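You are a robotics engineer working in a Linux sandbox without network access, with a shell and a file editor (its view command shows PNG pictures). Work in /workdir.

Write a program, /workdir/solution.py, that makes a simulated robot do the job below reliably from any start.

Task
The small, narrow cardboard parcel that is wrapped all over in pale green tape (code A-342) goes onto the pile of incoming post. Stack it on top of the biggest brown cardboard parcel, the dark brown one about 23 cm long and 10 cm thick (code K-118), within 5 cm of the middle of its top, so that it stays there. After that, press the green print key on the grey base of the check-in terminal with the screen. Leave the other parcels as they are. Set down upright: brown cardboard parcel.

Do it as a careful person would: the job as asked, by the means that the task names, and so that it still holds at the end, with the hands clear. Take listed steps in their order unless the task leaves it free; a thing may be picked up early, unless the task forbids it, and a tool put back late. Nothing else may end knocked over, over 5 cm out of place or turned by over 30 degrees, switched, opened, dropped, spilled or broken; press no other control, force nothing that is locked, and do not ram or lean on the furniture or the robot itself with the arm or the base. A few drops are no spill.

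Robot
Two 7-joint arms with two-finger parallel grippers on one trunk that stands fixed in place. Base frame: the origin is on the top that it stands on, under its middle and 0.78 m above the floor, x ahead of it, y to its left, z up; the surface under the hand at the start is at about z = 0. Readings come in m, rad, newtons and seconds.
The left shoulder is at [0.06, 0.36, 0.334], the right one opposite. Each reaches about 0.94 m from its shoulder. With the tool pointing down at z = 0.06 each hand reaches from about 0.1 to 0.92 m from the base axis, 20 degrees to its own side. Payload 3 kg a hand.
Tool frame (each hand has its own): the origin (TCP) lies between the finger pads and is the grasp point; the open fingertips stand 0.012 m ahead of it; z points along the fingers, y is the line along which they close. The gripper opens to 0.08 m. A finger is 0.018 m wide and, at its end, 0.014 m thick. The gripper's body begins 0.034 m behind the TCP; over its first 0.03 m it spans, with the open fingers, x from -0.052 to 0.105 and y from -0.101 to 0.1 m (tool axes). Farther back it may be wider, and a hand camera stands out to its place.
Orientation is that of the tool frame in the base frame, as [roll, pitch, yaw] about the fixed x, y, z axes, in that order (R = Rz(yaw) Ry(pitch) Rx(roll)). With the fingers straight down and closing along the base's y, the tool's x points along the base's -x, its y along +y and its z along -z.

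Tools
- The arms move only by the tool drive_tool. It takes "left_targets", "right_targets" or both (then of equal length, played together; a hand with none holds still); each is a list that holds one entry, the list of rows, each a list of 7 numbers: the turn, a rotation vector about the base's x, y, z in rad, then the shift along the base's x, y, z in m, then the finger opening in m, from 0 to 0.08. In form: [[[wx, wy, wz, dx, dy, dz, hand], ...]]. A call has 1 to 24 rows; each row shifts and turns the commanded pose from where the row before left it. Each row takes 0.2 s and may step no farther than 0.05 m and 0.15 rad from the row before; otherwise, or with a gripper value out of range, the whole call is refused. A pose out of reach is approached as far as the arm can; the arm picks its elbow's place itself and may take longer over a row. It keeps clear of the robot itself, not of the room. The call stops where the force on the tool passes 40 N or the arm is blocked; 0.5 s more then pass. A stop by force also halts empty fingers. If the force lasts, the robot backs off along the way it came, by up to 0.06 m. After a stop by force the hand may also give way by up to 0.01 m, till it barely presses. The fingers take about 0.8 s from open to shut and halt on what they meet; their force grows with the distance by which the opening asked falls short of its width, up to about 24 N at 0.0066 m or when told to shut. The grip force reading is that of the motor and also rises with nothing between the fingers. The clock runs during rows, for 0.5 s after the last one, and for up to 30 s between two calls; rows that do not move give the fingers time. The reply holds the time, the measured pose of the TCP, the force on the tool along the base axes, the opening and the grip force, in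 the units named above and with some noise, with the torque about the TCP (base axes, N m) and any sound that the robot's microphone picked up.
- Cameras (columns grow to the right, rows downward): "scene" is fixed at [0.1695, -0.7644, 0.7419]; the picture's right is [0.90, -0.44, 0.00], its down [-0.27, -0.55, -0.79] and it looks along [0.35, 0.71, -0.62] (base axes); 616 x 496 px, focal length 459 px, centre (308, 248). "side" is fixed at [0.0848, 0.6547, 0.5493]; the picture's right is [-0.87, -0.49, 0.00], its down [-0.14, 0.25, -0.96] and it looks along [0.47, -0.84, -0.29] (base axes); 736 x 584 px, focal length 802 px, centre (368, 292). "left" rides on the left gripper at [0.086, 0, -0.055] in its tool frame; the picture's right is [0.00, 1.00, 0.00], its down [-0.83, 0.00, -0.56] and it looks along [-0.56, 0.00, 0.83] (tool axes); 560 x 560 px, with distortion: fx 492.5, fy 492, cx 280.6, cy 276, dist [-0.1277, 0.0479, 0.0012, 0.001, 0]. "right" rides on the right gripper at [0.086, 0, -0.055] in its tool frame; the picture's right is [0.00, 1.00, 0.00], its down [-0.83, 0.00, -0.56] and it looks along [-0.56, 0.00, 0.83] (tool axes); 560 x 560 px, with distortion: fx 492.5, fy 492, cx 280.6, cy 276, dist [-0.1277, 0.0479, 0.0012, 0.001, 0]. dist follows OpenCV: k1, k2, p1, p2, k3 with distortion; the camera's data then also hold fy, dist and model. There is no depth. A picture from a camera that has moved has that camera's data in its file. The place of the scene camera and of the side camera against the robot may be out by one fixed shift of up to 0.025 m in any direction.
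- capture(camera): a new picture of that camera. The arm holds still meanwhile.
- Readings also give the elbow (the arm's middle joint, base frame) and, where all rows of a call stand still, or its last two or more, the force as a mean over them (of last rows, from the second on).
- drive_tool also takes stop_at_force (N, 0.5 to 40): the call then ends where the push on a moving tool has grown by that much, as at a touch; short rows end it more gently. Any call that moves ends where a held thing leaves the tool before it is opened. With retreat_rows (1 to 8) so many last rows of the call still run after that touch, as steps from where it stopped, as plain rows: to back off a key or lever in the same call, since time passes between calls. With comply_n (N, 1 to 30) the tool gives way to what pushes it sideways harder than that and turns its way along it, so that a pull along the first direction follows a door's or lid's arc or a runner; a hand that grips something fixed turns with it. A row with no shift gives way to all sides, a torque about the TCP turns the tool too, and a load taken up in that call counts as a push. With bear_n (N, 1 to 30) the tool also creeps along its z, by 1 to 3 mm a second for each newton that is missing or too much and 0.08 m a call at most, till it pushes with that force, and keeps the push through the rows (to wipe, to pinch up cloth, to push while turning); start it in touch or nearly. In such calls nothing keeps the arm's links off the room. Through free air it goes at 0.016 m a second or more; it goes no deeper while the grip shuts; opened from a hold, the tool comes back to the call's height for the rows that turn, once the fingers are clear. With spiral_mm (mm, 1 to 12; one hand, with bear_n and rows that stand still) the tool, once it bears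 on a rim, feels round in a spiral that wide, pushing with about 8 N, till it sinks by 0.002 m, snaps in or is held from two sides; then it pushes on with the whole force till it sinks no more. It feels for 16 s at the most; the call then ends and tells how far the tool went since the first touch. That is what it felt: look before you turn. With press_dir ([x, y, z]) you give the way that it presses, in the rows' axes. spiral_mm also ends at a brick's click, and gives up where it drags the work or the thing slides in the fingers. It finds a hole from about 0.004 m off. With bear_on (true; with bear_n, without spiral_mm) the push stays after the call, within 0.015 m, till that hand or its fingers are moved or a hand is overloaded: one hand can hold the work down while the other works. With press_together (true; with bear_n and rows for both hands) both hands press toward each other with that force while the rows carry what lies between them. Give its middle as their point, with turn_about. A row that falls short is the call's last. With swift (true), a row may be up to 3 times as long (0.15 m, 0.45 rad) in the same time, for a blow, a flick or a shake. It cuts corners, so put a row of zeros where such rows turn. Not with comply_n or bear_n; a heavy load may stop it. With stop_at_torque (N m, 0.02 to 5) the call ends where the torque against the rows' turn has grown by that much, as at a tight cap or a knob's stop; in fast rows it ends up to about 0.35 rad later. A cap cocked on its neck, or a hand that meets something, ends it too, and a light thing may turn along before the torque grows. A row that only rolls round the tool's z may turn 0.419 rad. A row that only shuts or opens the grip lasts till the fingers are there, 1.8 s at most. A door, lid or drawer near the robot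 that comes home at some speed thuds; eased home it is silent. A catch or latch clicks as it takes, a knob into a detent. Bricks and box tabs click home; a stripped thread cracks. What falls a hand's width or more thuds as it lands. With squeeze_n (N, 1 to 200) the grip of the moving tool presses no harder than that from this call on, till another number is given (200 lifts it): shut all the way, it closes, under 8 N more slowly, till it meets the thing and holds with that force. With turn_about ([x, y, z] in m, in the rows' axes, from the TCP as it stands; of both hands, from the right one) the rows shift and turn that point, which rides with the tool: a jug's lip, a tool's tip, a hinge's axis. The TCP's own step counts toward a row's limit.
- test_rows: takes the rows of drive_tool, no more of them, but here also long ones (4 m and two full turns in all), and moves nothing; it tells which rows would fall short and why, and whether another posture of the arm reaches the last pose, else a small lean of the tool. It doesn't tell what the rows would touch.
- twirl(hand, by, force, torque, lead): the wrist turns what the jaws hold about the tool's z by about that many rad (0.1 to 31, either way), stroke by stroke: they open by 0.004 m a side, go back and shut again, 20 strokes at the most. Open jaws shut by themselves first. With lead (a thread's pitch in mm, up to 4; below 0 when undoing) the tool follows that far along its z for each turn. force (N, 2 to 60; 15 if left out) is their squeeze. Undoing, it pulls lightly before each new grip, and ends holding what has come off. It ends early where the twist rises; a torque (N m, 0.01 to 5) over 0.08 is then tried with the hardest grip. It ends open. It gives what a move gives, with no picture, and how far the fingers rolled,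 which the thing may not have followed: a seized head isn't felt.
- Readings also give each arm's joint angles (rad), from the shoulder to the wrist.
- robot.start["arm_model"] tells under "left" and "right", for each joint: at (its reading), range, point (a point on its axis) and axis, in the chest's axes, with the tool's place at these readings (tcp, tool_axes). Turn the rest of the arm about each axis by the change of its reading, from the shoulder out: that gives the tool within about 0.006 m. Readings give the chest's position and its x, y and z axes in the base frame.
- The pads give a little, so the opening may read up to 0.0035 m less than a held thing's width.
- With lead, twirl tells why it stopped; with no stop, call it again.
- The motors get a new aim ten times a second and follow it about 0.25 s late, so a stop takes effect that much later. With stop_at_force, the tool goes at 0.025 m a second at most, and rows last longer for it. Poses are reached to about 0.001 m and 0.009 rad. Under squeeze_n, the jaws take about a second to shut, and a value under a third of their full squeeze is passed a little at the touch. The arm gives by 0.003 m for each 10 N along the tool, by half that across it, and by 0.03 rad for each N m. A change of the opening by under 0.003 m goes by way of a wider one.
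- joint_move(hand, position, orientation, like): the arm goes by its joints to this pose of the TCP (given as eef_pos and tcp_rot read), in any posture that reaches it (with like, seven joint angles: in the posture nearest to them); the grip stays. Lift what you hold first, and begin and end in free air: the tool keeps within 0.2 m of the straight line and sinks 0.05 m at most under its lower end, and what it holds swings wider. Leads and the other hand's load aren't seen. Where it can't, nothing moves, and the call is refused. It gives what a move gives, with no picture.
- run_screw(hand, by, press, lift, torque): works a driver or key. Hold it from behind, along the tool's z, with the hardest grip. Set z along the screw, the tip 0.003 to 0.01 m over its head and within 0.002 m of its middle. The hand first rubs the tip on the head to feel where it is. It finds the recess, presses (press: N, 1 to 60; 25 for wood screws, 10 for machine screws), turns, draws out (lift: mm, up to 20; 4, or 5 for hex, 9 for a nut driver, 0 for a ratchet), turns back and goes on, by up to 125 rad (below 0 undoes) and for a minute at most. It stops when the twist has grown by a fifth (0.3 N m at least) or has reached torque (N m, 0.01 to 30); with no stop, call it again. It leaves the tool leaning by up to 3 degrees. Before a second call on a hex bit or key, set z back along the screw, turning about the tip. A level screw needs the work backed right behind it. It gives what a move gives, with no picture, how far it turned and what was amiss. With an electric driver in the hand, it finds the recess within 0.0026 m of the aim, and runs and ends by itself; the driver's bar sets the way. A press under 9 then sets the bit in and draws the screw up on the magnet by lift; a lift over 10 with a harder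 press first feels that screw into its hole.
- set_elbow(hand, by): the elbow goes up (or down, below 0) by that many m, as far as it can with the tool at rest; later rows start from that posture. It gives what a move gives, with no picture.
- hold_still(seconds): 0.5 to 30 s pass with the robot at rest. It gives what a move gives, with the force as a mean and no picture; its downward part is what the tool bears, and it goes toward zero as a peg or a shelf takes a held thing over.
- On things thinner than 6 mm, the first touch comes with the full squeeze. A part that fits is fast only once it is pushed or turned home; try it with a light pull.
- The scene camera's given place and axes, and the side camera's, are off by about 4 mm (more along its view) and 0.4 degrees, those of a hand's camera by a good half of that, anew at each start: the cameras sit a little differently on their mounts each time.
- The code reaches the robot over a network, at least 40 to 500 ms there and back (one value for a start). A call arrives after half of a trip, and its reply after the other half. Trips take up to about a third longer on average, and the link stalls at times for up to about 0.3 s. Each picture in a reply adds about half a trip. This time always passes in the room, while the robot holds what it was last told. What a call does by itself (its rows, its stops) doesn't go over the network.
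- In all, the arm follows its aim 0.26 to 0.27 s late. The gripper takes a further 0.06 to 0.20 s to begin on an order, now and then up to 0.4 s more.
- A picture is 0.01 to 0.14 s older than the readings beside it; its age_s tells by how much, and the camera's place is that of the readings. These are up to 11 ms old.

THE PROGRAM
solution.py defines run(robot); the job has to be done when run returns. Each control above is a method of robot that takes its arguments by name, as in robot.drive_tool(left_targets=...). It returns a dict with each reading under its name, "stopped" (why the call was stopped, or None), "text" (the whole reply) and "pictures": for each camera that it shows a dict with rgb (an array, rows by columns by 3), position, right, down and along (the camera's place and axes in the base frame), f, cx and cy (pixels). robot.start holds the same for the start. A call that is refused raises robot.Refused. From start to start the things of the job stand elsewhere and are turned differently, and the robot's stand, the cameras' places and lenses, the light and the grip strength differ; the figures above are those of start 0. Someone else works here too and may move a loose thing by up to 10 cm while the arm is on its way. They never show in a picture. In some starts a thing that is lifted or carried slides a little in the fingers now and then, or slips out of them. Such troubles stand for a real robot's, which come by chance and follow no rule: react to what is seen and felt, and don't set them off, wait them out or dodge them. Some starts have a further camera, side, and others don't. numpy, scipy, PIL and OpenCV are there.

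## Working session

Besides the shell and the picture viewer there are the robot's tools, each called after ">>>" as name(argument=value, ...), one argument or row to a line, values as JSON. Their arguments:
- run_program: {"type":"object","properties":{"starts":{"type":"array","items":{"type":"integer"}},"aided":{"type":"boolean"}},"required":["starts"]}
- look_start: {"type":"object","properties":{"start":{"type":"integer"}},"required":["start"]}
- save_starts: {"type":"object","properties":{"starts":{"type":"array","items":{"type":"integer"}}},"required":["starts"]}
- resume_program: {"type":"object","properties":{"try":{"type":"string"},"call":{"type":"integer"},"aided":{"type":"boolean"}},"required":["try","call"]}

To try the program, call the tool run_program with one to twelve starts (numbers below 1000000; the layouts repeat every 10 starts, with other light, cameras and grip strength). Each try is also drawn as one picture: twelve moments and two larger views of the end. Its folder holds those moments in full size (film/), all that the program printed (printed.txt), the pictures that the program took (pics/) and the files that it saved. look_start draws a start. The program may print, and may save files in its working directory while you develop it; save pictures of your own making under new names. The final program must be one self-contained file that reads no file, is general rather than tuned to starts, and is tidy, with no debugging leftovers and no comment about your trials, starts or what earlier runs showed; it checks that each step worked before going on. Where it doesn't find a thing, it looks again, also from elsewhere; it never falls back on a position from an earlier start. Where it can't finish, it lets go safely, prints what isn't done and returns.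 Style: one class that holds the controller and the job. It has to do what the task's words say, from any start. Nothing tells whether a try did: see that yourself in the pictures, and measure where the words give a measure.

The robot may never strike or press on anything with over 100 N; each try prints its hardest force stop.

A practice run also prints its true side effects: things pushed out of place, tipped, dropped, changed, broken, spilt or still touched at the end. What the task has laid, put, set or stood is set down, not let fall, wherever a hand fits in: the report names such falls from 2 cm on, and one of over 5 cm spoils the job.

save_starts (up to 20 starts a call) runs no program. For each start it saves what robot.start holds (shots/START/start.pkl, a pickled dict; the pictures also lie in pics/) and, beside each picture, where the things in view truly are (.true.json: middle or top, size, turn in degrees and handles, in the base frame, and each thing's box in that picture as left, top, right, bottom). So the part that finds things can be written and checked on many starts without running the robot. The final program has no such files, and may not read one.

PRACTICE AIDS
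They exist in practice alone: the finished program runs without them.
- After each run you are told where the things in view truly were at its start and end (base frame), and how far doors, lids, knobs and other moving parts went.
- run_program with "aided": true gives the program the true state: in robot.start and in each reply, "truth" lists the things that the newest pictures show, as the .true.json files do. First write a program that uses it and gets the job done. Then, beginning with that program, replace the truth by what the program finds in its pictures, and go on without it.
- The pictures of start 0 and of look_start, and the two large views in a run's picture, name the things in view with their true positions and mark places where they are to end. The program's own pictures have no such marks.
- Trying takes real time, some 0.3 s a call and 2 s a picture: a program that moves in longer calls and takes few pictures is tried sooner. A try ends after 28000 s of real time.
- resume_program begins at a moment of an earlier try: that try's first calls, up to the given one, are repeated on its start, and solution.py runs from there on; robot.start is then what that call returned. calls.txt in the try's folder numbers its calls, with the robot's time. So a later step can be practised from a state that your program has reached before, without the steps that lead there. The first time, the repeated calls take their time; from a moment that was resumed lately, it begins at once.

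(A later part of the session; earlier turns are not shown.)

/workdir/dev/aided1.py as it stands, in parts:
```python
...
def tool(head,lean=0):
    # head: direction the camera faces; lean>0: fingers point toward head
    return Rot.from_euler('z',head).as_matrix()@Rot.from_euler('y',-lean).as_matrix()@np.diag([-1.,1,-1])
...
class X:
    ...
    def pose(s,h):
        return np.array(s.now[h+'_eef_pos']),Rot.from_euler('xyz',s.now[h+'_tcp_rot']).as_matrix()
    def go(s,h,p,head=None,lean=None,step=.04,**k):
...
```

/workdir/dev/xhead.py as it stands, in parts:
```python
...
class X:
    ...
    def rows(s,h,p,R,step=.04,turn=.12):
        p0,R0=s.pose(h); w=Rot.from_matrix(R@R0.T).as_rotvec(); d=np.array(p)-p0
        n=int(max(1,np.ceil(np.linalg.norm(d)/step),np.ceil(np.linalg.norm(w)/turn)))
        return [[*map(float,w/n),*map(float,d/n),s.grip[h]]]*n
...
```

>>> run_program(
  starts=[0,1,2,4,5,6,7,8],
  aided=true,
)

```text
start 0: the program crashed; ended at 45 s after 36 calls; force stops 0; side effects: none; picture: runs/004_start0/film.png
truly, at the start (base frame, m): cardboard parcel middle [0.32, -0.404, 0.036], turned -75.0 degrees; cardboard parcel middle [0.607, 0.177, 0.196], turned -105.0 degrees; print key middle [0.532, -0.195, 0.049], slid to -0.0 (shut 0.0, open 0.003); feed key middle [0.555, -0.55, 0.08], slid to -0.0 (shut 0.0, open 0.003); printer lid middle [0.639, -0.52, 0.085], turned to -0.0 degrees (shut 0.0, open 105.0); parcel terminal plug middle [0.77, -0.43, 0.16], turned -90.0 degrees; large padded mailer middle [0.584, 0.204, 0.122], turned -95.0 degrees; padded mailer middle [0.609, 0.172, 0.118], turned -95.0 degrees; mode dial middle [0.548, -0.312, 0.054], turned to -40.0 degrees (shut -40.0, open 40.0); label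 printer middle [0.61, -0.52, 0.039], turned -90.0 degrees; parcel scale middle [0.345, -0.69, 0.19], turned -90.0 degrees; label printer plug middle [0.77, -0.67, 0.16], turned -90.0 degrees
truly, at the end (base frame, m): cardboard parcel middle [0.32, -0.404, 0.036], turned -75.0 degrees; cardboard parcel middle [0.607, 0.177, 0.196], turned -105.0 degrees; print key middle [0.532, -0.195, 0.049], slid to -0.0 (shut 0.0, open 0.003); large padded mailer middle [0.584, 0.204, 0.122], turned -95.0 degrees; padded mailer middle [0.609, 0.172, 0.118], turned -95.0 degrees; mode dial middle [0.548, -0.312, 0.054], turned to -40.0 degrees (shut -40.0, open 40.0); cardboard parcel middle [0.442, 0.268, 0.04], turned -65.0 degrees; undo key middle [0.532, -0.242, 0.049], slid to -0.0 (shut 0.0, open 0.003); feed key middle [0.555, -0.55, 0.08], slid to -0.0 (shut 0.0, open 0.003); parcel scale middle [0.345, -0.69, 0.19], turned -90.0 degrees; padded mailer middle [0.446, 0.16, 0.007], turned -118.0 degrees; label printer middle [0.61, -0.52, 0.039], turned -90.0 degrees; printer lid middle [0.639, -0.52, 0.085], turned to -0.0 degrees (shut 0.0, open 105.0); scanner cord middle [0.33, -0.025, 0.01]; terminal power switch middle [0.536, -0.13, 0.048], turned to 12.0 degrees (shut -12.0, open 12.0); barcode scanner middle [0.287, 0.408, 0.027], turned 101.0 degrees
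truly, parts that move: print key slides from 0 (shut) to 3 (open) mm: -0 at the start, -0 to -0 on the way, -0 at the end; feed key slides from 0 (shut) to 3 (open) mm: -0 at the start, -0 to -0 on the way, -0 at the end; printer lid turns from 0 (shut) to 105 (open) degrees: -0 at the start, -0 to -0 on the way, -0 at the end; mode dial turns from -40 (shut) to 40 (open) degrees: -40 at the start, -40 to -40 on the way, -40 at the end; undo key slides from 0 (shut) to 3 (open) mm: -0 at the start, -0 to -0 on the way, -0 at the end; terminal power switch turns from -12 (shut) to 12 (open) degrees: 12 at the start, 12 to 12 on the way, 12 at the end
.4] 0.0001 [] 
go r [ 0.34 -0.24  0.03] [0.26 0.2 ] err [ -28. -155.  203.] 16.0 [ 0.8 -1.6 -1.1  3.  -1.1  1.5  0.4] 0.0001 [] 
go r [ 0.34 -0.24  0.03] [0.26 0.2 ] err [ -28. -155.  203.] 16.9 [ 0.8 -1.6 -1.1  3.  -1.1  1.5  0.4] 0.0001 [] 
go r [ 0.34 -0.24  0.03] [0.26 0.2 ] err [ -28. -155.  203.] 17.7 [ 0.8 -1.6 -1.1  3.  -1.1  1.5  0.4] 0.0001 [] 
jaws 0.0798 []
go r [ 0.34 -0.24  0.2 ] [0.26 0.2 ] err [ -28. -155.   33.] 20.2 [ 0.8 -1.6 -1.1  3.  -1.1  1.5  0.4] 0.0798 [] 
go r [ 0.42 -0.3   0.47] [ 0.   -0.55] err [ 1. -3. -0.] 23.2 [ 1.5 -0.7 -1.   1.9 -0.2  2.   0.6] 0.0798 [] 
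plan [(np.float64(10.52887054204732), 'right', np.float64(0.2617993877991494), 0.2)]
go r [ 0.291 -0.412  0.19 ] [0.26 0.2 ] err [21. 18. 44.] 27.0 [ 0.7 -1.5 -1.   3.  -1.1  1.5  0.4] 0.0798 [] 
go r [ 0.32  -0.404  0.11 ] [0.26 0.2 ] err [ -8.  10. 124.] 28.0 [ 0.7 -1.5 -1.   3.  -1.1  1.5  0.4] 0.0798 [] 
go r [ 0.32  -0.404  0.051] [0.26 0.2 ] err [ -8.  10. 184.] 29.1 [ 0.7 -1.5 -1.   3.  -1.1  1.5  0.4] 0.0798 [] 
jaws 0.0001 []
go l [ 0.32  -0.404  0.11 ] [ 0.  -0.2] err [18. 83. 49.] 37.5 [ 0.7  1.   0.7  1.2 -0.4  1.2  1.4] 0.0802 [] 
go l [ 0.32  -0.404  0.11 ] [ 0.  -0.2] err [18. 82. 48.] 38.3 [ 0.7  1.   0.7  1.2 -0.4  1.2  1.4] 0.0802 [] 
go l [ 0.33 -0.12  0.13] [ 0.  -0.2] err [2. 1. 1.] 40.4 [ 0.2  0.6  0.9  2.1 -0.4  0.8  1.3] 0.0802 [] 
go l [0.36 0.   0.33] [-0.3 -0.2] err [-2. -0. -0.] 42.6 [-0.3 -0.3  1.1  2.2  0.4  1.3  0.3] 0.0802 [] 
go l [0.4   0.177 0.34 ] [-0.3 -0.2] err [-0. -0.  0.] 44.5 [-0.3 -0.5  0.7  2.4  0.3  1.4 -0.1] 0.0802 [] 
Traceback (most recent call last):
  File "solution.py", line 95, in run
    try: job(x,robot)
         ~~~^^^^^^^^^
  File "solution.py", line 115, in job
    x.go('right',[.42,-.45,.52],1.0,0); x.go('right',[.48,-.13,.48],1.2,.1); x.cap('right','watch')
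    ~~~~^^^^^^^^^^^^^^^^^^^^^^^^^^^^^^
  File "solution.py", line 61, in go
    s.now=s.r.drive_tool(**{h+'_targets':[rows[i:i+24]]},**k)
          ~~~~~~~~~~~~~~^^^^^^^^^^^^^^^^^^^^^^^^^^^^^^^^^^^^^
Refused: row 1 steps farther than a row can; nothing moved

start 1: the program ran to its end; ended at 23 s after 19 calls; force stops 0; side effects: none; picture: runs/004_start1/film.png
truly, at the start (base frame, m): cardboard parcel middle [0.234, -0.271, 0.036], turned -159.0 degrees; cardboard parcel middle [0.607, 0.227, 0.196], turned -105.0 degrees; print key middle [0.532, -0.145, 0.049], slid to -0.0 (shut 0.0, open 0.003); large padded mailer middle [0.584, 0.254, 0.122], turned -95.0 degrees; padded mailer middle [0.609, 0.222, 0.118], turned -95.0 degrees; mode dial middle [0.548, -0.262, 0.054], turned to -40.0 degrees (shut -40.0, open 40.0); undo key middle [0.532, -0.192, 0.049], slid to -0.0 (shut 0.0, open 0.003); cardboard parcel middle [0.702, 0.115, 0.056], turned -86.0 degrees; terminal power switch middle [0.536, -0.08, 0.048], turned to 12.0 degrees (shut -12.0, open 12.0); scanner plug middle [0.635, -0.085, 0.069], turned -90.0 degrees; parcel terminal plug middle [0.77, -0.38, 0.16], turned -90.0 degrees; dark mailing bag middle [0.52, 0.306, 0.087], turned -74.0 degrees; feed key middle [0.555, -0.5, 0.08], slid to -0.0 (shut 0.0, open 0.003); printer lid middle [0.639, -0.47, 0.085], turned to -0.0 degrees (shut 0.0, open 105.0); cardboard parcel middle [0.589, 0.306, 0.035], turned -76.0 degrees
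truly, at the end (base frame, m): cardboard parcel middle [0.234, -0.271, 0.036], turned -159.0 degrees; cardboard parcel middle [0.607, 0.227, 0.196], turned -105.0 degrees; print key middle [0.532, -0.145, 0.049], slid to -0.0 (shut 0.0, open 0.003); undo key middle [0.532, -0.192, 0.049], slid to -0.0 (shut 0.0, open 0.003); mode dial middle [0.548, -0.262, 0.054], turned to -40.0 degrees (shut -40.0, open 40.0); scanner cord middle [0.33, 0.025, 0.01]; terminal power switch middle [0.536, -0.08, 0.048], turned to 12.0 degrees (shut -12.0, open 12.0); parcel scale middle [0.345, -0.64, 0.19], turned -90.0 degrees; feed key middle [0.555, -0.5, 0.08], slid to -0.0 (shut 0.0, open 0.003); label printer middle [0.61, -0.47, 0.039], turned -90.0 degrees; parcel scale tare button middle [0.226, -0.7, 0.064], slid to -0.0 (shut 0.0, open 0.002); scanner plug middle [0.635, -0.085, 0.069], turned -90.0 degrees
truly, parts that move: print key slides from 0 (shut) to 3 (open) mm: -0 at the start, -0 to -0 on the way, -0 at the end; mode dial turns from -40 (shut) to 40 (open) degrees: -40 at the start, -40 to -40 on the way, -40 at the end; undo key slides from 0 (shut) to 3 (open) mm: -0 at the start, -0 to -0 on the way, -0 at the end; terminal power switch turns from -12 (shut) to 12 (open) degrees: 12 at the start, 12 to 12 on the way, 12 at the end; feed key slides from 0 (shut) to 3 (open) mm: -0 at the start, -0 to -0 on the way, -0 at the end; printer lid turns from 0 (shut) to 105 (open) degrees: -0 at the start, -0 to -0 on the way, -0 at the end; parcel scale tare button slides from 0 (shut) to 2 (open) mm: -0 at the start, -0 to -0 on the way, -0 at the end
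go r [ 0.42 -0.3   0.47] [ 0.   -0.55] err [-0. -2. -1.] 1.7 [ 0.  -0.2  0.1  1.9  0.1  2.   0.1] 0.08 [] 
go l [0.45 0.17 0.5 ] [ 0.  -0.2] err [-0. -3.  1.] 3.9 [ 0.3 -0.3  0.1  1.9  0.1  1.7  0.4] 0.0801 [] 
go l [0.45 0.28 0.5 ] [ 0.  -0.2] err [ 0.  5. -1.] 5.7 [ 0.2 -0.4 -0.   2.   0.   1.7  0.2] 0.0801 [] 
plan [(np.float64(0.029280151466462345), 'left', np.float64(-1.2042771838760873), 0)]
go r [ 0.33 -0.78  0.55] [1.3 0. ] err [2. 1. 1.] 10.1 [ 0.2 -0.3 -1.   1.7 -0.3  1.7 -2.1] 0.08 [] 
go l [0.35 0.   0.42] [-0.6  0. ] err [ 1. -2. -1.] 13.2 [ 0.5 -0.3  0.4  2.2  0.1  1.3  0.2] 0.0801 [] 
go l [ 0.223 -0.243  0.19 ] [-1.2  0. ] err [-3.  0.  2.] 15.7 [ 0.8  0.5  0.6  1.9 -0.3  0.9  0.3] 0.0801 [] 
go l [ 0.234 -0.271  0.11 ] [-1.2  0. ] err [1. 5. 6.] 17.3 [ 0.8  0.7  0.5  1.8 -0.4  0.8  0.3] 0.0801 [] 
go l [ 0.234 -0.271  0.048] [-1.2  0. ] err [-0.  5. 66.] 19.2 [ 0.9  0.7  0.5  1.8 -0.4  0.8  0.3] 0.0801 [] 
jaws 0.0 []
go l [ 0.234 -0.271  0.11 ] [-1.2  0. ] err [0. 5. 4.] 22.1 [ 0.9  0.7  0.5  1.8 -0.4  0.8  0.3] 0.0 [] 
LOST

start 2: the program ran to its end; ended at 27 s after 19 calls; force stops 0; side effects: none; picture: runs/004_start2/film.png
truly, at the start (base frame, m): cardboard parcel middle [0.26, -0.291, 0.036], turned 102.0 degrees; cardboard parcel middle [0.607, 0.227, 0.196], turned -105.0 degrees; print key middle [0.532, -0.145, 0.049], slid to -0.0 (shut 0.0, open 0.003); parcel terminal plug middle [0.77, -0.38, 0.16], turned -90.0 degrees; mode dial middle [0.548, -0.262, 0.054], turned to -40.0 degrees (shut -40.0, open 40.0); printer lid middle [0.639, -0.47, 0.085], turned to -0.0 degrees (shut 0.0, open 105.0); undo key middle [0.532, -0.192, 0.049], slid to -0.0 (shut 0.0, open 0.003); large padded mailer middle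 [0.584, 0.254, 0.122], turned -95.0 degrees; feed key middle [0.555, -0.5, 0.08], slid to -0.0 (shut 0.0, open 0.003); padded mailer middle [0.609, 0.222, 0.118], turned -95.0 degrees; scanner plug middle [0.635, -0.085, 0.069], turned -90.0 degrees; label printer middle [0.61, -0.47, 0.039], turned -90.0 degrees; parcel terminal cord middle [0.733, -0.366, 0.04]
truly, at the end (base frame, m): cardboard parcel middle [0.26, -0.291, 0.036], turned 102.0 degrees; cardboard parcel middle [0.607, 0.227, 0.196], turned -105.0 degrees; print key middle [0.532, -0.145, 0.049], slid to -0.0 (shut 0.0, open 0.003); mode dial middle [0.548, -0.262, 0.054], turned to -40.0 degrees (shut -40.0, open 40.0); undo key middle [0.532, -0.192, 0.049], slid to -0.0 (shut 0.0, open 0.003); scanner cord middle [0.33, 0.025, 0.01]; terminal power switch middle [0.536, -0.08, 0.048], turned to 12.0 degrees (shut -12.0, open 12.0); feed key middle [0.555, -0.5, 0.08], slid to -0.0 (shut 0.0, open 0.003); parcel scale middle [0.345, -0.64, 0.19], turned -90.0 degrees; label printer middle [0.61, -0.47, 0.039], turned -90.0 degrees; parcel scale tare button middle [0.226, -0.7, 0.064], slid to -0.0 (shut 0.0, open 0.002); printer lid middle [0.639, -0.47, 0.085], turned to -0.0 degrees (shut 0.0, open 105.0); scanner plug middle [0.635, -0.085, 0.069], turned -90.0 degrees
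truly, parts that move: print key slides from 0 (shut) to 3 (open) mm: -0 at the start, -0 to -0 on the way, -0 at the end; mode dial turns from -40 (shut) to 40 (open) degrees: -40 at the start, -40 to -40 on the way, -40 at the end; printer lid turns from 0 (shut) to 105 (open) degrees: -0 at the start, -0 to -0 on the way, -0 at the end; undo key slides from 0 (shut) to 3 (open) mm: -0 at the start, -0 to -0 on the way, -0 at the end; feed key slides from 0 (shut) to 3 (open) mm: -0 at the start, -0 to -0 on the way, -0 at the end; terminal power switch turns from -12 (shut) to 12 (open) degrees: 12 at the start, 12 to 12 on the way, 12 at the end; parcel scale tare button slides from 0 (shut) to 2 (open) mm: -0 at the start, -0 to -0 on the way, -0 at the end
go r [ 0.42 -0.3   0.47] [ 0.   -0.55] err [-1. -1.  1.] 1.8 [ 0.1 -0.2  0.   1.9  0.1  2.   0.1] 0.08 [] 
go l [0.45 0.17 0.5 ] [ 0.  -0.2] err [ 1. -1. -2.] 3.8 [ 0.4 -0.3  0.   1.9  0.1  1.7  0.4] 0.0797 [] 
go l [0.45 0.28 0.5 ] [ 0.  -0.2] err [0. 4. 2.] 6.6 [ 0.3 -0.4 -0.1  2.   0.   1.7  0.2] 0.0797 [] 
plan [(np.float64(0.44462473885848236), 'left', np.float64(0.20943951023931984), 0)]
go r [ 0.33 -0.78  0.55] [1.3 0. ] err [ 2. -2.  1.] 11.1 [ 0.2 -0.3 -1.   1.7 -0.3  1.7 -2.1] 0.08 [] 
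go l [0.35 0.   0.42] [0.1 0. ] err [-2. -2.  2.] 14.4 [ 0.5 -0.3  0.4  2.2  0.1  1.3  0.9] 0.0797 [] 
go l [ 0.231 -0.297  0.19 ] [0.21 0.  ] err [-0.  1. -0.] 17.3 [ 0.9  0.6  0.5  1.7 -0.4  1.   1.7] 0.0797 [] 
go l [ 0.26  -0.291  0.11 ] [0.21 0.  ] err [ 2.  1. -1.] 19.3 [ 0.9  0.7  0.5  1.7 -0.4  0.8  1.7] 0.0797 [] 
go l [ 0.26  -0.291  0.048] [0.21 0.  ] err [ 1.  0. 35.] 21.8 [ 0.9  0.8  0.4  1.7 -0.4  0.8  1.7] 0.0797 [] 
jaws 0.0 []
go l [ 0.26  -0.291  0.11 ] [0.21 0.  ] err [ 1. -1. -1.] 25.2 [ 0.9  0.7  0.5  1.7 -0.4  0.8  1.7] 0.0 [] 
LOST

start 4: the program ran to its end; ended at 52 s after 36 calls; force stops 0; side effects: none; picture: runs/004_start4/film.png
truly, at the start (base frame, m): cardboard parcel middle [0.34, -0.271, 0.036], turned -141.0 degrees; cardboard parcel middle [0.607, 0.227, 0.196], turned -105.0 degrees; print key middle [0.532, -0.145, 0.049], slid to -0.0 (shut 0.0, open 0.003); large padded mailer middle [0.584, 0.254, 0.122], turned -95.0 degrees; padded mailer middle [0.609, 0.222, 0.118], turned -95.0 degrees; mode dial middle [0.548, -0.262, 0.054], turned to -40.0 degrees (shut -40.0, open 40.0); undo key middle [0.532, -0.192, 0.049], slid to -0.0 (shut 0.0, open 0.003)
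truly, at the end (base frame, m): cardboard parcel middle [0.607, 0.225, 0.273], turned -108.0 degrees; cardboard parcel middle [0.607, 0.227, 0.196], turned -105.0 degrees; print key middle [0.532, -0.145, 0.049], slid to -0.0 (shut 0.0, open 0.003); undo key middle [0.532, -0.192, 0.049], slid to -0.0 (shut 0.0, open 0.003); terminal power switch middle [0.536, -0.08, 0.048], turned to 12.0 degrees (shut -12.0, open 12.0); scanner plug middle [0.635, -0.085, 0.069], turned -90.0 degrees; mode dial middle [0.548, -0.262, 0.054], turned to -40.0 degrees (shut -40.0, open 40.0); scanner cord middle [0.33, 0.025, 0.01]; cardboard parcel middle [0.702, 0.115, 0.056], turned -86.0 degrees; parcel terminal cord middle [0.733, -0.366, 0.04]; padded mailer middle [0.609, 0.222, 0.118], turned -95.0 degrees; padded mailer middle [0.446, 0.21, 0.007], turned -118.0 degrees; large padded mailer middle [0.584, 0.254, 0.122], turned -95.0 degrees; dark mailing bag middle [0.52, 0.306, 0.087], turned -74.0 degrees
truly, parts that move: print key slides from 0 (shut) to 3 (open) mm: -0 at the start, -0 to -0 on the way, -0 at the end; mode dial turns from -40 (shut) to 40 (open) degrees: -40 at the start, -40 to -40 on the way, -40 at the end; undo key slides from 0 (shut) to 3 (open) mm: -0 at the start, -0 to -0 on the way, -0 at the end; terminal power switch turns from -12 (shut) to 12 (open) degrees: 12 at the start, 12 to 12 on the way, 12 at the end; feed key slides from 0 (shut) to 3 (open) mm: -0 at the start, -0 to -0 on the way, -0 at the end; printer lid turns from 0 (shut) to 105 (open) degrees: -0 at the start, -0 to -0 on the way, -0 at the end; scanner trigger slides from 0 (shut) to 5 (open) mm: -0 at the start, -0 to -0 on the way, -0 at the end
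0.2  0.   1.9  0.1  2.   0.1] 0.08 [] 
go l [0.45 0.17 0.5 ] [ 0.  -0.2] err [-2. -1. -3.] 3.6 [ 0.3 -0.3  0.1  1.9  0.1  1.7  0.4] 0.0801 [] 
go l [0.45 0.28 0.5 ] [ 0.  -0.2] err [4. 2. 2.] 5.2 [ 0.2 -0.4 -0.1  2.   0.   1.7  0.2] 0.0801 [] 
plan [(np.float64(0.07899217365190572), 'left', np.float64(-0.8901179185171081), 0)]
go r [ 0.33 -0.78  0.55] [1.3 0. ] err [ 1.  2. -0.] 9.0 [ 0.2 -0.4 -1.   1.7 -0.3  1.7 -2.1] 0.08 [] 
go l [0.35 0.   0.42] [-0.45  0.  ] err [-1. -1.  1.] 11.4 [ 0.5 -0.3  0.3  2.2  0.1  1.3  0.4] 0.0801 [] 
go l [ 0.321 -0.248  0.19 ] [-0.89  0.  ] err [ 0.  1. -0.] 14.0 [ 0.7  0.5  0.5  1.7 -0.3  0.9  0.5] 0.0801 [] 
go l [ 0.34  -0.271  0.11 ] [-0.89  0.  ] err [ 1. -1. -1.] 15.6 [ 0.8  0.8  0.4  1.6 -0.4  0.8  0.5] 0.0801 [] 
go l [ 0.34  -0.271  0.048] [-0.89  0.  ] err [-4. -1. -1.] 19.0 [ 0.8  0.9  0.4  1.6 -0.4  0.8  0.5] 0.0801 [] 
jaws 0.067 []
go l [ 0.34  -0.271  0.11 ] [-0.89  0.  ] err [ 1.  1. -1.] 22.2 [ 0.8  0.8  0.4  1.6 -0.4  0.9  0.5] 0.067 [] 
go l [ 0.33 -0.12  0.13] [-0.89  0.  ] err [ 1. -0.  2.] 24.1 [ 0.6  0.4  0.5  2.2 -0.3  0.6  0.4] 0.067 [] 
go l [0.36 0.   0.33] [-0.3  0. ] err [ 0.  0. -1.] 26.5 [ 0.4 -0.3  0.4  2.3  0.1  1.   0.5] 0.067 [] 
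   G now [0.361, -0.001, 0.317] -107.0 0
go l [0.4   0.227 0.34 ] [-0.3  0. ] err [ 0. -0. -1.] 28.7 [ 0.3 -0.6  0.1  2.6  0.1  1.1  0. ] 0.067 [] 
go r [ 0.42 -0.45  0.52] [1. 0.] err [-1. -0. -0.] 31.2 [ 0.2 -0.6 -0.3  2.1 -0.2  1.6 -1.1] 0.08 [] 
go r [ 0.48 -0.13  0.48] [1.2 0.1] err [ 1.  0. -0.] 34.5 [ 0.4 -0.3  0.1  2.   0.1  1.3 -0.8] 0.08 [] 
   G now [0.401, 0.226, 0.327] -107.0 0
go l [0.607 0.227 0.33 ] [-0.3  0. ] err [-0.  2. -1.] 36.9 [ 0.2  0.   0.   2.  -0.   1.1 -0.1] 0.067 [] 
   G now [0.608, 0.229, 0.317] -107.0 0
go l [0.607 0.227 0.26 ] [-0.3  0. ] err [-1. -1. 28.] 40.9 [ 0.2  0.1  0.   2.1 -0.   1.  -0.1] 0.067 [] stopped in row 13 (left hand): the force on the tool changed by as much as was asked; the commanded pose now lies on the row's line, as far along as the tool got
jaws 0.0795 []
go l [0.607 0.227 0.42 ] [-0.3  0. ] err [0. 0. 1.] 44.1 [ 0.2 -0.   0.   1.8  0.   1.3 -0.1] 0.0795 [] 
go l [0.45  0.227 0.5  ] [ 0.  -0.2] err [ 0. -0. -2.] 45.8 [ 0.2 -0.3  0.1  2.   0.1  1.7  0.3] 0.0795 [] 
   G now [0.607, 0.225, 0.273] -108.0 3
go r [ 0.432 -0.195  0.33 ] [0 0] err [-0.  2. -1.] 50.0 [ 0.2 -0.4  0.2  2.5  0.1  1.1  0.3] 0.08 [] 
go r [ 0.502 -0.135  0.16 ] [0 0] err [-2. -2.  1.] 52.0 [ 0.2  0.1  0.3  2.4 -0.1  0.6  0.5] 0.08 []

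start 5: the program ran to its end; ended at 56 s after 36 calls; force stops 0; side effects: none; picture: runs/004_start5/film.png
truly, at the start (base frame, m): cardboard parcel middle [0.313, -0.379, 0.036], turned -157.0 degrees; cardboard parcel middle [0.607, 0.227, 0.196], turned -105.0 degrees; print key middle [0.532, -0.145, 0.049], slid to -0.0 (shut 0.0, open 0.003); parcel terminal plug middle [0.77, -0.38, 0.16], turned -90.0 degrees; mode dial middle [0.548, -0.262, 0.054], turned to -40.0 degrees (shut -40.0, open 40.0)
truly, at the end (base frame, m): cardboard parcel middle [0.606, 0.226, 0.274], turned -108.0 degrees; cardboard parcel middle [0.607, 0.227, 0.196], turned -105.0 degrees; print key middle [0.532, -0.145, 0.049], slid to -0.0 (shut 0.0, open 0.003); undo key middle [0.532, -0.192, 0.049], slid to -0.0 (shut 0.0, open 0.003); terminal power switch middle [0.536, -0.08, 0.048], turned to 12.0 degrees (shut -12.0, open 12.0); scanner plug middle [0.635, -0.085, 0.069], turned -90.0 degrees; mode dial middle [0.548, -0.262, 0.054], turned to -40.0 degrees (shut -40.0, open 40.0); scanner cord middle [0.33, 0.025, 0.01]; cardboard parcel middle [0.702, 0.115, 0.056], turned -86.0 degrees; parcel terminal cord middle [0.733, -0.366, 0.04]; parcel terminal plug middle [0.77, -0.38, 0.16], turned -90.0 degrees; label printer middle [0.61, -0.47, 0.039], turned -90.0 degrees; printer lid middle [0.639, -0.47, 0.085], turned to -0.0 degrees (shut 0.0, open 105.0); padded mailer middle [0.609, 0.222, 0.118], turned -95.0 degrees; feed key middle [0.555, -0.5, 0.08], slid to -0.0 (shut 0.0, open 0.003); padded mailer middle [0.446, 0.21, 0.007], turned -118.0 degrees
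truly, parts that move: print key slides from 0 (shut) to 3 (open) mm: -0 at the start, -0 to -0 on the way, -0 at the end; mode dial turns from -40 (shut) to 40 (open) degrees: -40 at the start, -40 to -40 on the way, -40 at the end; undo key slides from 0 (shut) to 3 (open) mm: -0 at the start, -0 to -0 on the way, -0 at the end; terminal power switch turns from -12 (shut) to 12 (open) degrees: 12 at the start, 12 to 12 on the way, 12 at the end; feed key slides from 0 (shut) to 3 (open) mm: -0 at the start, -0 to -0 on the way, -0 at the end; printer lid turns from 0 (shut) to 105 (open) degrees: -0 at the start, -0 to -0 on the way, -0 at the end; parcel scale tare button slides from 0 (shut) to 2 (open) mm: -0 at the start, -0 to -0 on the way, -0 at the end; scanner trigger slides from 0 (shut) to 5 (open) mm: -0 at the start, -0 to -0 on the way, -0 at the end
9  0.1  2.   0.1] 0.0801 [] 
go l [0.45 0.17 0.5 ] [ 0.  -0.2] err [-0.  0. -0.] 3.7 [ 0.5 -0.3 -0.1  1.9  0.1  1.7  0.4] 0.0802 [] 
go l [0.45 0.28 0.5 ] [ 0.  -0.2] err [ 0. -0. -0.] 6.1 [ 0.4 -0.4 -0.2  2.  -0.   1.7  0.2] 0.0802 [] 
plan [(np.float64(0.021497355789812423), 'left', np.float64(-1.1693705988362009), 0)]
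go r [ 0.33 -0.78  0.55] [1.3 0. ] err [-2.  0. -2.] 10.3 [ 0.2 -0.4 -1.   1.7 -0.3  1.7 -2.1] 0.0801 [] 
go l [0.35 0.   0.42] [-0.58  0.  ] err [ 1. -1.  1.] 13.5 [ 0.7 -0.3  0.2  2.2  0.1  1.3  0.3] 0.0802 [] 
go l [ 0.301 -0.351  0.19 ] [-1.17  0.  ] err [ 0.  0. -1.] 16.5 [ 1.   0.8  0.3  1.2 -0.2  1.1  0.2] 0.0802 [] 
go l [ 0.313 -0.379  0.11 ] [-1.17  0.  ] err [0. 0. 1.] 18.1 [ 1.1  1.1  0.3  1.  -0.3  1.1  0.2] 0.0802 [] 
go l [ 0.313 -0.379  0.048] [-1.17  0.  ] err [-1.  0. -1.] 21.5 [ 1.1  1.2  0.3  1.  -0.3  1.   0.2] 0.0802 [] 
jaws 0.0668 []
go l [ 0.313 -0.379  0.11 ] [-1.17  0.  ] err [-1.  0. -1.] 25.1 [ 1.1  1.1  0.3  1.  -0.3  1.1  0.2] 0.0668 [] 
go l [ 0.33 -0.12  0.13] [-1.17  0.  ] err [ 1.  0. -1.] 27.6 [ 0.7  0.3  0.3  2.2 -0.2  0.6  0. ] 0.0668 [] 
go l [0.36 0.   0.33] [-0.3  0. ] err [-1.  0.  1.] 29.9 [ 0.6 -0.2  0.3  2.3  0.1  1.   0.5] 0.0668 [] 
   G now [0.359, 0.0, 0.319] -108.0 0
go l [0.4   0.227 0.34 ] [-0.3  0. ] err [ 1. -1.  0.] 32.9 [ 0.4 -0.6 -0.1  2.6 -0.   1.1  0.1] 0.0668 [] 
go r [ 0.42 -0.45  0.52] [1. 0.] err [ 0. -0. -0.] 35.6 [ 0.2 -0.6 -0.3  2.1 -0.2  1.6 -1.1] 0.0801 [] 
go r [ 0.48 -0.13  0.48] [1.2 0.1] err [1. 2. 0.] 38.1 [ 0.4 -0.3  0.   2.   0.1  1.3 -0.7] 0.0801 [] 
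   G now [0.401, 0.226, 0.328] -108.0 0
go l [0.607 0.227 0.33 ] [-0.3  0. ] err [ 2.  1. -2.] 40.6 [ 0.4  0.1 -0.1  2.   0.   1.1 -0.1] 0.0668 [] 
   G now [0.609, 0.227, 0.316] -108.0 1
go l [0.607 0.227 0.26 ] [-0.3  0. ] err [-1.  0. 28.] 44.4 [ 0.4  0.1 -0.1  2.1  0.   1.  -0.1] 0.0668 [] stopped in row 13 (left hand): the force on the tool changed by as much as was asked; the commanded pose now lies on the row's line, as far along as the tool got
jaws 0.08 []
go l [0.607 0.227 0.42 ] [-0.3  0. ] err [ 1. -1. -0.] 48.4 [ 0.4  0.  -0.1  1.8 -0.   1.3 -0.1] 0.08 [] 
go l [0.45  0.227 0.5  ] [ 0.  -0.2] err [-1.  1. -0.] 50.1 [ 0.4 -0.3 -0.1  2.   0.   1.7  0.3] 0.08 [] 
   G now [0.606, 0.226, 0.274] -108.0 3
go r [ 0.432 -0.195  0.33 ] [0 0] err [-0.  1.  0.] 53.7 [ 0.2 -0.4  0.2  2.5  0.1  1.1  0.3] 0.0801 [] 
go r [ 0.502 -0.135  0.16 ] [0 0] err [ 0. -1.  0.] 55.8 [ 0.2  0.1  0.3  2.4 -0.1  0.6  0.5] 0.0801 []

start 6: the program ran to its end; ended at 51 s after 36 calls; force stops 0; side effects: none; picture: runs/004_start6/film.png
truly, at the start (base frame, m): cardboard parcel middle [0.324, -0.219, 0.036], turned 9.0 degrees; cardboard parcel middle [0.607, 0.227, 0.196], turned -105.0 degrees; print key middle [0.532, -0.145, 0.049], slid to -0.0 (shut 0.0, open 0.003); large padded mailer middle [0.584, 0.254, 0.122], turned -95.0 degrees; padded mailer middle [0.609, 0.222, 0.118], turned -95.0 degrees; dark mailing bag middle [0.52, 0.306, 0.087], turned -74.0 degrees; parcel terminal plug middle [0.77, -0.38, 0.16], turned -90.0 degrees; mode dial middle [0.548, -0.262, 0.054], turned to -40.0 degrees (shut -40.0, open 40.0)
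truly, at the end (base frame, m): cardboard parcel middle [0.609, 0.227, 0.274], turned 73.0 degrees; cardboard parcel middle [0.607, 0.227, 0.196], turned -105.0 degrees; print key middle [0.532, -0.145, 0.049], slid to -0.0 (shut 0.0, open 0.003); undo key middle [0.532, -0.192, 0.049], slid to -0.0 (shut 0.0, open 0.003); terminal power switch middle [0.536, -0.08, 0.048], turned to 12.0 degrees (shut -12.0, open 12.0); scanner plug middle [0.635, -0.085, 0.069], turned -90.0 degrees; mode dial middle [0.548, -0.262, 0.054], turned to -40.0 degrees (shut -40.0, open 40.0); scanner cord middle [0.33, 0.025, 0.01]; cardboard parcel middle [0.702, 0.115, 0.056], turned -86.0 degrees; parcel terminal cord middle [0.733, -0.366, 0.04]; parcel terminal plug middle [0.77, -0.38, 0.16], turned -90.0 degrees; label printer middle [0.61, -0.47, 0.039], turned -90.0 degrees; printer lid middle [0.639, -0.47, 0.085], turned to -0.0 degrees (shut 0.0, open 105.0); padded mailer middle [0.609, 0.222, 0.118], turned -95.0 degrees; padded mailer middle [0.446, 0.21, 0.007], turned -118.0 degrees; large padded mailer middle [0.584, 0.254, 0.122], turned -95.0 degrees
truly, parts that move: print key slides from 0 (shut) to 3 (open) mm: -0 at the start, -0 to -0 on the way, -0 at the end; mode dial turns from -40 (shut) to 40 (open) degrees: -40 at the start, -40 to -40 on the way, -40 at the end; undo key slides from 0 (shut) to 3 (open) mm: -0 at the start, -0 to -0 on the way, -0 at the end; terminal power switch turns from -12 (shut) to 12 (open) degrees: 12 at the start, 12 to 12 on the way, 12 at the end; printer lid turns from 0 (shut) to 105 (open) degrees: -0 at the start, -0 to -0 on the way, -0 at the end; scanner trigger slides from 0 (shut) to 5 (open) mm: -0 at the start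, -0 to -0 on the way, -0 at the end
.] 1.7 [ 0.1 -0.2  0.1  1.9  0.1  2.   0.1] 0.0799 [] 
go l [0.45 0.17 0.5 ] [ 0.  -0.2] err [-2. -1. -0.] 3.3 [ 0.2 -0.3  0.2  1.9  0.1  1.7  0.4] 0.08 [] 
go l [0.45 0.28 0.5 ] [ 0.  -0.2] err [0. 1. 1.] 5.5 [ 0.2 -0.4  0.   2.   0.   1.7  0.2] 0.08 [] 
plan [(np.float64(0.08119595316698969), 'left', np.float64(-1.413716694115407), 0)]
go r [ 0.33 -0.78  0.55] [1.3 0. ] err [ 0. -4.  1.] 9.0 [ 0.2 -0.3 -1.   1.7 -0.3  1.6 -2.1] 0.0799 [] 
go l [0.35 0.   0.42] [-0.71  0.  ] err [ 0. -2.  0.] 11.3 [ 0.5 -0.3  0.4  2.2  0.1  1.3  0.1] 0.08 [] 
go l [ 0.319 -0.189  0.19 ] [-1.41  0.  ] err [ 3.  1. -1.] 14.3 [ 0.6  0.4  0.5  2.  -0.3  0.8 -0.1] 0.08 [] 
go l [ 0.324 -0.219  0.11 ] [-1.41  0.  ] err [-2. -1.  1.] 15.7 [ 0.7  0.6  0.4  1.9 -0.4  0.7 -0. ] 0.08 [] 
go l [ 0.324 -0.219  0.048] [-1.41  0.  ] err [0. 2. 0.] 19.0 [ 0.8  0.7  0.4  1.9 -0.4  0.6 -0. ] 0.08 [] 
jaws 0.067 []
go l [ 0.324 -0.219  0.11 ] [-1.41  0.  ] err [-1. -1.  1.] 22.0 [ 0.7  0.6  0.4  1.9 -0.4  0.8 -0. ] 0.067 [] 
go l [ 0.33 -0.12  0.13] [-1.41  0.  ] err [-0. -1. -2.] 23.4 [ 0.6  0.4  0.5  2.2 -0.3  0.6 -0.1] 0.067 [] 
go l [0.36 0.   0.33] [-0.3  0. ] err [ 1.  2. -0.] 26.2 [ 0.4 -0.3  0.4  2.3  0.1  1.   0.5] 0.067 [] 
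   G now [0.363, 0.001, 0.317] 73.0 1
go l [0.4   0.227 0.34 ] [-0.3  0. ] err [-1. -1. -0.] 28.3 [ 0.3 -0.6  0.1  2.6  0.1  1.1  0. ] 0.067 [] 
go r [ 0.42 -0.45  0.52] [1. 0.] err [1. 3. 0.] 30.9 [ 0.1 -0.6 -0.3  2.1 -0.1  1.6 -1.1] 0.0799 [] 
go r [ 0.48 -0.13  0.48] [1.2 0.1] err [ 0. -3. -0.] 34.1 [ 0.4 -0.3  0.1  2.   0.1  1.3 -0.8] 0.0799 [] 
   G now [0.401, 0.225, 0.327] 73.0 0
go l [0.607 0.227 0.33 ] [-0.3  0. ] err [ 0. -0.  1.] 36.5 [ 0.2  0.1  0.   2.  -0.   1.1 -0.1] 0.067 [] 
   G now [0.61, 0.226, 0.318] 73.0 1
go l [0.607 0.227 0.26 ] [-0.3  0. ] err [ 0.  2. 28.] 40.0 [ 0.2  0.1  0.   2.1  0.   1.  -0.1] 0.067 [] stopped in row 13 (left hand): the force on the tool changed by as much as was asked; the commanded pose now lies on the row's line, as far along as the tool got
jaws 0.0796 []
go l [0.607 0.227 0.42 ] [-0.3  0. ] err [-0.  1. -0.] 43.0 [ 0.2 -0.   0.   1.8  0.   1.3 -0.1] 0.0796 [] 
go l [0.45  0.227 0.5  ] [ 0.  -0.2] err [-1. -3.  1.] 44.7 [ 0.2 -0.3  0.1  2.   0.1  1.7  0.3] 0.0796 [] 
   G now [0.609, 0.227, 0.274] 73.0 3
go r [ 0.432 -0.195  0.33 ] [0 0] err [-1.  0.  0.] 48.7 [ 0.2 -0.4  0.2  2.5  0.1  1.1  0.3] 0.0799 [] 
go r [ 0.502 -0.135  0.16 ] [0 0] err [ 0. -2.  0.] 50.7 [ 0.2  0.1  0.3  2.4 -0.1  0.6  0.5] 0.0799 []

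start 7: the program crashed; ended at 35 s after 33 calls; force stops 0; side effects: none; picture: runs/004_start7/film.png
truly, at the start (base frame, m): cardboard parcel middle [0.285, -0.417, 0.036], turned 138.0 degrees; cardboard parcel middle [0.607, 0.227, 0.196], turned -105.0 degrees; print key middle [0.532, -0.145, 0.049], slid to -0.0 (shut 0.0, open 0.003); large padded mailer middle [0.584, 0.254, 0.122], turned -95.0 degrees; mode dial middle [0.548, -0.262, 0.054], turned to -40.0 degrees (shut -40.0, open 40.0)
truly, at the end (base frame, m): cardboard parcel middle [0.362, -0.417, 0.036], turned 136.0 degrees; cardboard parcel middle [0.607, 0.227, 0.196], turned -105.0 degrees; print key middle [0.532, -0.145, 0.049], slid to -0.0 (shut 0.0, open 0.003); parcel scale middle [0.345, -0.64, 0.19], turned -90.0 degrees; feed key middle [0.555, -0.5, 0.08], slid to -0.0 (shut 0.0, open 0.003); mode dial middle [0.548, -0.262, 0.054], turned to -40.0 degrees (shut -40.0, open 40.0); label printer middle [0.61, -0.47, 0.039], turned -90.0 degrees; undo key middle [0.532, -0.192, 0.049], slid to -0.0 (shut 0.0, open 0.003); printer lid middle [0.639, -0.47, 0.085], turned to -0.0 degrees (shut 0.0, open 105.0); rubber stamp middle [0.31, -0.91, 0.129], turned -80.0 degrees; terminal power switch middle [0.536, -0.08, 0.048], turned to 12.0 degrees (shut -12.0, open 12.0)
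truly, parts that move: print key slides from 0 (shut) to 3 (open) mm: -0 at the start, -0 to -0 on the way, -0 at the end; mode dial turns from -40 (shut) to 40 (open) degrees: -40 at the start, -40 to -40 on the way, -40 at the end; undo key slides from 0 (shut) to 3 (open) mm: -0 at the start, -0 to -0 on the way, -0 at the end; terminal power switch turns from -12 (shut) to 12 (open) degrees: 12 at the start, 12 to 12 on the way, 12 at the end; feed key slides from 0 (shut) to 3 (open) mm: -0 at the start, -0 to -0 on the way, -0 at the end; parcel scale tare button slides from 0 (shut) to 2 (open) mm: -0 at the start, -0 to -0 on the way, -0 at the end; printer lid turns from 0 (shut) to 105 (open) degrees: -0 at the start, -0 to -0 on the way, -0 at the end
0.8 -0.2] err [-16. -88.  93.] 22.6 [ 0.7 -1.2 -1.   2.7 -1.   1.7 -0.5] 0.0801 [] 
go r [ 0.362 -0.417  0.11 ] [ 0.8 -0.2] err [ -36. -109.  172.] 23.5 [ 0.7 -1.2 -1.   2.7 -1.   1.7 -0.5] 0.0801 [] 
go r [ 0.362 -0.417  0.051] [ 0.8 -0.2] err [ -36. -108.  228.] 24.7 [ 0.7 -1.2 -1.   2.7 -1.   1.7 -0.5] 0.0801 [] stopped in row 2 (right hand): the force on the tool changed by as much as was asked (hand on the other arm); the commanded pose now lies on the row's line, as far along as the tool got
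jaws 0.0 []
go r [ 0.362 -0.417  0.09 ] [ 0.8 -0.2] err [ -34. -103.  182.] 27.0 [ 0.7 -1.2 -1.   2.7 -1.   1.6 -0.5] 0.0 [] 
go r [ 0.34 -0.24  0.09] [ 0.8 -0.2] err [ -12. -280.  182.] 27.8 [ 0.7 -1.2 -1.   2.7 -1.   1.6 -0.5] 0.0 [] 
go r [ 0.34 -0.24  0.03] [ 0.8 -0.2] err [ -12. -280.  241.] 28.6 [ 0.7 -1.2 -1.   2.7 -1.   1.6 -0.5] 0.0 [] 
go r [ 0.34 -0.24  0.03] [ 0.8 -0.2] err [ -12. -280.  241.] 29.4 [ 0.7 -1.2 -1.   2.7 -1.   1.6 -0.5] 0.0 [] 
go r [ 0.34 -0.24  0.03] [ 0.8 -0.2] err [ -12. -280.  241.] 30.2 [ 0.7 -1.2 -1.   2.7 -1.   1.6 -0.5] 0.0 [] 
go r [ 0.34 -0.24  0.03] [ 0.8 -0.2] err [ -12. -280.  241.] 31.1 [ 0.7 -1.2 -1.   2.7 -1.   1.6 -0.5] 0.0 [] 
jaws 0.0797 []
go r [ 0.34 -0.24  0.2 ] [ 0.8 -0.2] err [ -11. -280.   71.] 33.5 [ 0.7 -1.2 -1.   2.7 -1.   1.6 -0.5] 0.0797 [] 
go r [ 0.42 -0.3   0.47] [ 0.   -0.55] err [ -91. -220. -199.] 34.3 [ 0.7 -1.2 -1.   2.7 -1.   1.6 -0.5] 0.0797 [] 
plan [(np.float64(10.69672367922283), 'right', np.float64(0.8028514559173918), -0.2)]
Traceback (most recent call last):
  File "solution.py", line 95, in run
    try: job(x,robot)
         ~~~^^^^^^^^^
  File "solution.py", line 104, in job
    h,c=x.pick()
        ~~~~~~^^
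  File "solution.py", line 86, in pick
    s.go(h,[c[0]-.03*u[0],c[1]-.03*u[1],.19],hd,lean); s.cap(h,'hover')
    ~~~~^^^^^^^^^^^^^^^^^^^^^^^^^^^^^^^^^^^^^^^^^^^^^
  File "solution.py", line 61, in go
    s.now=s.r.drive_tool(**{h+'_targets':[rows[i:i+24]]},**k)
          ~~~~~~~~~~~~~~^^^^^^^^^^^^^^^^^^^^^^^^^^^^^^^^^^^^^
Refused: row 1 steps farther than a row can; nothing moved

start 8: the program ran to its end; ended at 31 s after 26 calls; force stops 0; side effects: none; picture: runs/004_start8/film.png
truly, at the start (base frame, m): cardboard parcel middle [0.216, -0.212, 0.036], turned -166.0 degrees; cardboard parcel middle [0.607, 0.277, 0.196], turned -105.0 degrees; print key middle [0.532, -0.095, 0.049], slid to -0.0 (shut 0.0, open 0.003); large padded mailer middle [0.584, 0.304, 0.122], turned -95.0 degrees; padded mailer middle [0.609, 0.272, 0.118], turned -95.0 degrees; mode dial middle [0.548, -0.212, 0.054], turned to -40.0 degrees (shut -40.0, open 40.0); dark mailing bag middle [0.52, 0.356, 0.087], turned -74.0 degrees; undo key middle [0.532, -0.142, 0.049], slid to -0.0 (shut 0.0, open 0.003); parcel terminal plug middle [0.77, -0.33, 0.16], turned -90.0 degrees; feed key middle [0.555, -0.45, 0.08], slid to -0.0 (shut 0.0, open 0.003); printer lid middle [0.639, -0.42, 0.085], turned to -0.0 degrees (shut 0.0, open 105.0); cardboard parcel middle [0.589, 0.356, 0.035], turned -76.0 degrees; cardboard parcel middle [0.702, 0.165, 0.056], turned -86.0 degrees; label printer middle [0.61, -0.42, 0.039], turned -90.0 degrees; terminal power switch middle [0.536, -0.03, 0.048], turned to 12.0 degrees (shut -12.0, open 12.0); scanner plug middle [0.635, -0.035, 0.069], turned -90.0 degrees
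truly, at the end (base frame, m): cardboard parcel middle [0.124, -0.182, 0.036], turned -164.0 degrees; cardboard parcel middle [0.607, 0.277, 0.196], turned -105.0 degrees; print key middle [0.532, -0.095, 0.049], slid to -0.0 (shut 0.0, open 0.003); scanner cord middle [0.33, 0.075, 0.01]; undo key middle [0.532, -0.142, 0.049], slid to -0.0 (shut 0.0, open 0.003); mode dial middle [0.548, -0.212, 0.054], turned to -40.0 degrees (shut -40.0, open 40.0); rubber stamp middle [0.31, -0.86, 0.129], turned -80.0 degrees; terminal power switch middle [0.536, -0.03, 0.048], turned to 12.0 degrees (shut -12.0, open 12.0)
truly, parts that move: print key slides from 0 (shut) to 3 (open) mm: -0 at the start, -0 to -0 on the way, -0 at the end; mode dial turns from -40 (shut) to 40 (open) degrees: -40 at the start, -40 to -40 on the way, -40 at the end; undo key slides from 0 (shut) to 3 (open) mm: -0 at the start, -0 to -0 on the way, -0 at the end; feed key slides from 0 (shut) to 3 (open) mm: -0 at the start, -0 to -0 on the way, -0 at the end; printer lid turns from 0 (shut) to 105 (open) degrees: -0 at the start, -0 to -0 on the way, -0 at the end; terminal power switch turns from -12 (shut) to 12 (open) degrees: 12 at the start, 12 to 12 on the way, 12 at the end
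go r [ 0.42 -0.3   0.47] [ 0.   -0.55] err [ 1. -1.  0.] 1.8 [ 0.1 -0.2  0.   1.9  0.1  2.   0.1] 0.0801 [] 
go l [0.45 0.17 0.5 ] [ 0.  -0.2] err [-0.  1. -1.] 3.5 [ 0.2 -0.3  0.2  1.9  0.1  1.7  0.4] 0.08 [] 
go l [0.45 0.28 0.5 ] [ 0.  -0.2] err [-2. -2.  2.] 5.1 [ 0.1 -0.4  0.1  2.   0.1  1.7  0.2] 0.08 [] 
plan [(np.float64(0.0065584747181203435), 'left', np.float64(-1.3264502315156905), 0)]
go r [ 0.33 -0.78  0.55] [1.3 0. ] err [-0.  2. -2.] 9.2 [ 0.2 -0.4 -1.   1.7 -0.3  1.6 -2. ] 0.0801 [] 
go l [0.35 0.   0.42] [-0.66  0.  ] err [ 3.  1. -2.] 11.6 [ 0.4 -0.3  0.4  2.2  0.1  1.3  0.1] 0.08 [] 
go l [ 0.209 -0.183  0.19 ] [-1.33  0.  ] err [-3.  0. -1.] 14.3 [ 0.7  0.3  0.7  2.2 -0.3  0.8  0.2] 0.08 [] 
go l [ 0.216 -0.212  0.11 ] [-1.33  0.  ] err [1. 1. 4.] 15.8 [ 0.8  0.5  0.5  2.  -0.4  0.7  0.3] 0.08 [] 
   G now [0.158, -0.194, 0.035] -164.0 0
go l [ 0.216 -0.212  0.19 ] [-1.33  0.  ] err [ 0.  0. -3.] 17.2 [ 0.7  0.4  0.6  2.  -0.3  0.8  0.2] 0.08 [] 
plan [(np.float64(0.031259872802995026), 'left', np.float64(-1.2915436464758039), 0)]
go l [ 0.15  -0.165  0.19 ] [-1.29  0.  ] err [0. 0. 1.] 18.8 [ 0.7  0.2  0.7  2.3 -0.2  0.7  0.2] 0.08 [] 
   G now [0.125, -0.183, 0.036] -164.0 0
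plan [(np.float64(0.04804079119914504), 'left', np.float64(-1.2915436464758039), 0)]
go l [ 0.117 -0.154  0.19 ] [-1.29  0.  ] err [ 2. -1.  2.] 20.4 [ 0.7  0.2  0.7  2.3 -0.2  0.7  0.3] 0.08 [] 
go l [ 0.125 -0.183  0.11 ] [-1.29  0.  ] err [-1.  0. -1.] 22.0 [ 0.8  0.4  0.6  2.2 -0.4  0.6  0.4] 0.08 [] 
go l [ 0.125 -0.183  0.048] [-1.29  0.  ] err [ 0. -1.  0.] 25.4 [ 0.9  0.6  0.5  2.2 -0.6  0.5  0.5] 0.08 [] 
jaws 0.0669 []
go l [ 0.125 -0.183  0.11 ] [-1.29  0.  ] err [0. 1. 0.] 29.7 [ 0.9  0.4  0.6  2.2 -0.4  0.6  0.5] 0.0 [] stopped in row 3 (left hand): the held thing left the tool; the commanded pose is now the measured one
LOST
```

```bash
cd /workdir; sed -n '1,/^def run/p' dev/aided1.py | grep -v '^def run' > dev/xhead.py
cat dev/xhead.py > solution.py; cat >> solution.py <<'E'
import builtins
LOG=open('log.txt','w')
def print(*a): builtins.print(*a,file=LOG,flush=True)
def test(x,h,ways):
    p0,R0=x.pose(h); rows=[]; a0=x.att[h]
    for p,a in ways:
        a=np.array(a); n=max(1,int(np.ceil(np.linalg.norm(a-a0)/.8))); d=(np.array(p)-p0)/n
        for i in range(1,n+1):
            R=tool(*(a0+(a-a0)*i/n)); rows.append([*map(float,Rot.from_matrix(R@R0.T).as_rotvec()),*map(float,d),.08]); R0=R
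        p0=np.array(p); a0=a
    t=time.time()
    try: r=x.r.test_rows(**{h+'_targets':[rows]})
    except x.r.Refused as e: return 'REFUSED '+str(e)
    return '%.1fs %d rows '%(time.time()-t,len(rows))+r['text']+' '+str(list(r))
def run(robot):
    x=X(robot)
    x.go('right',[.33,-.78,.55],1.3,0); x.go('left',[.35,0,.42],-.6,0)
    for c,hs in(((.234,-.271),(-69,-249)),((.26,-.291),(12,-168)),((.32,-.404),(15,-165)),((.285,-.417),(48,-132)),((.362,-.417),(46,-134))):
        for hd in hs:
            for lean in(0,.3,-.3):
                a=(np.radians(hd),lean)
                print('L',c,hd,lean,test(x,'left',[([*c,.17],a),([*c,.05],a)]))
    x.go('left',[.42,.25,.5],0,0); x.go('right',[.42,-.4,.45],0,0)
    for c,hs in(((.32,-.404),(15,-165,195)),((.285,-.417),(48,-132)),((.362,-.417),(46,-134)),((.234,-.271),(-69,111))):
        for hd in hs:
            for lean in(0,.4,-.4):
                a=(np.radians(hd),lean)
                print('R',c,hd,lean,test(x,'right',[([*c,.17],a),([*c,.05],a)]))
E
```

```text
(no output)
```

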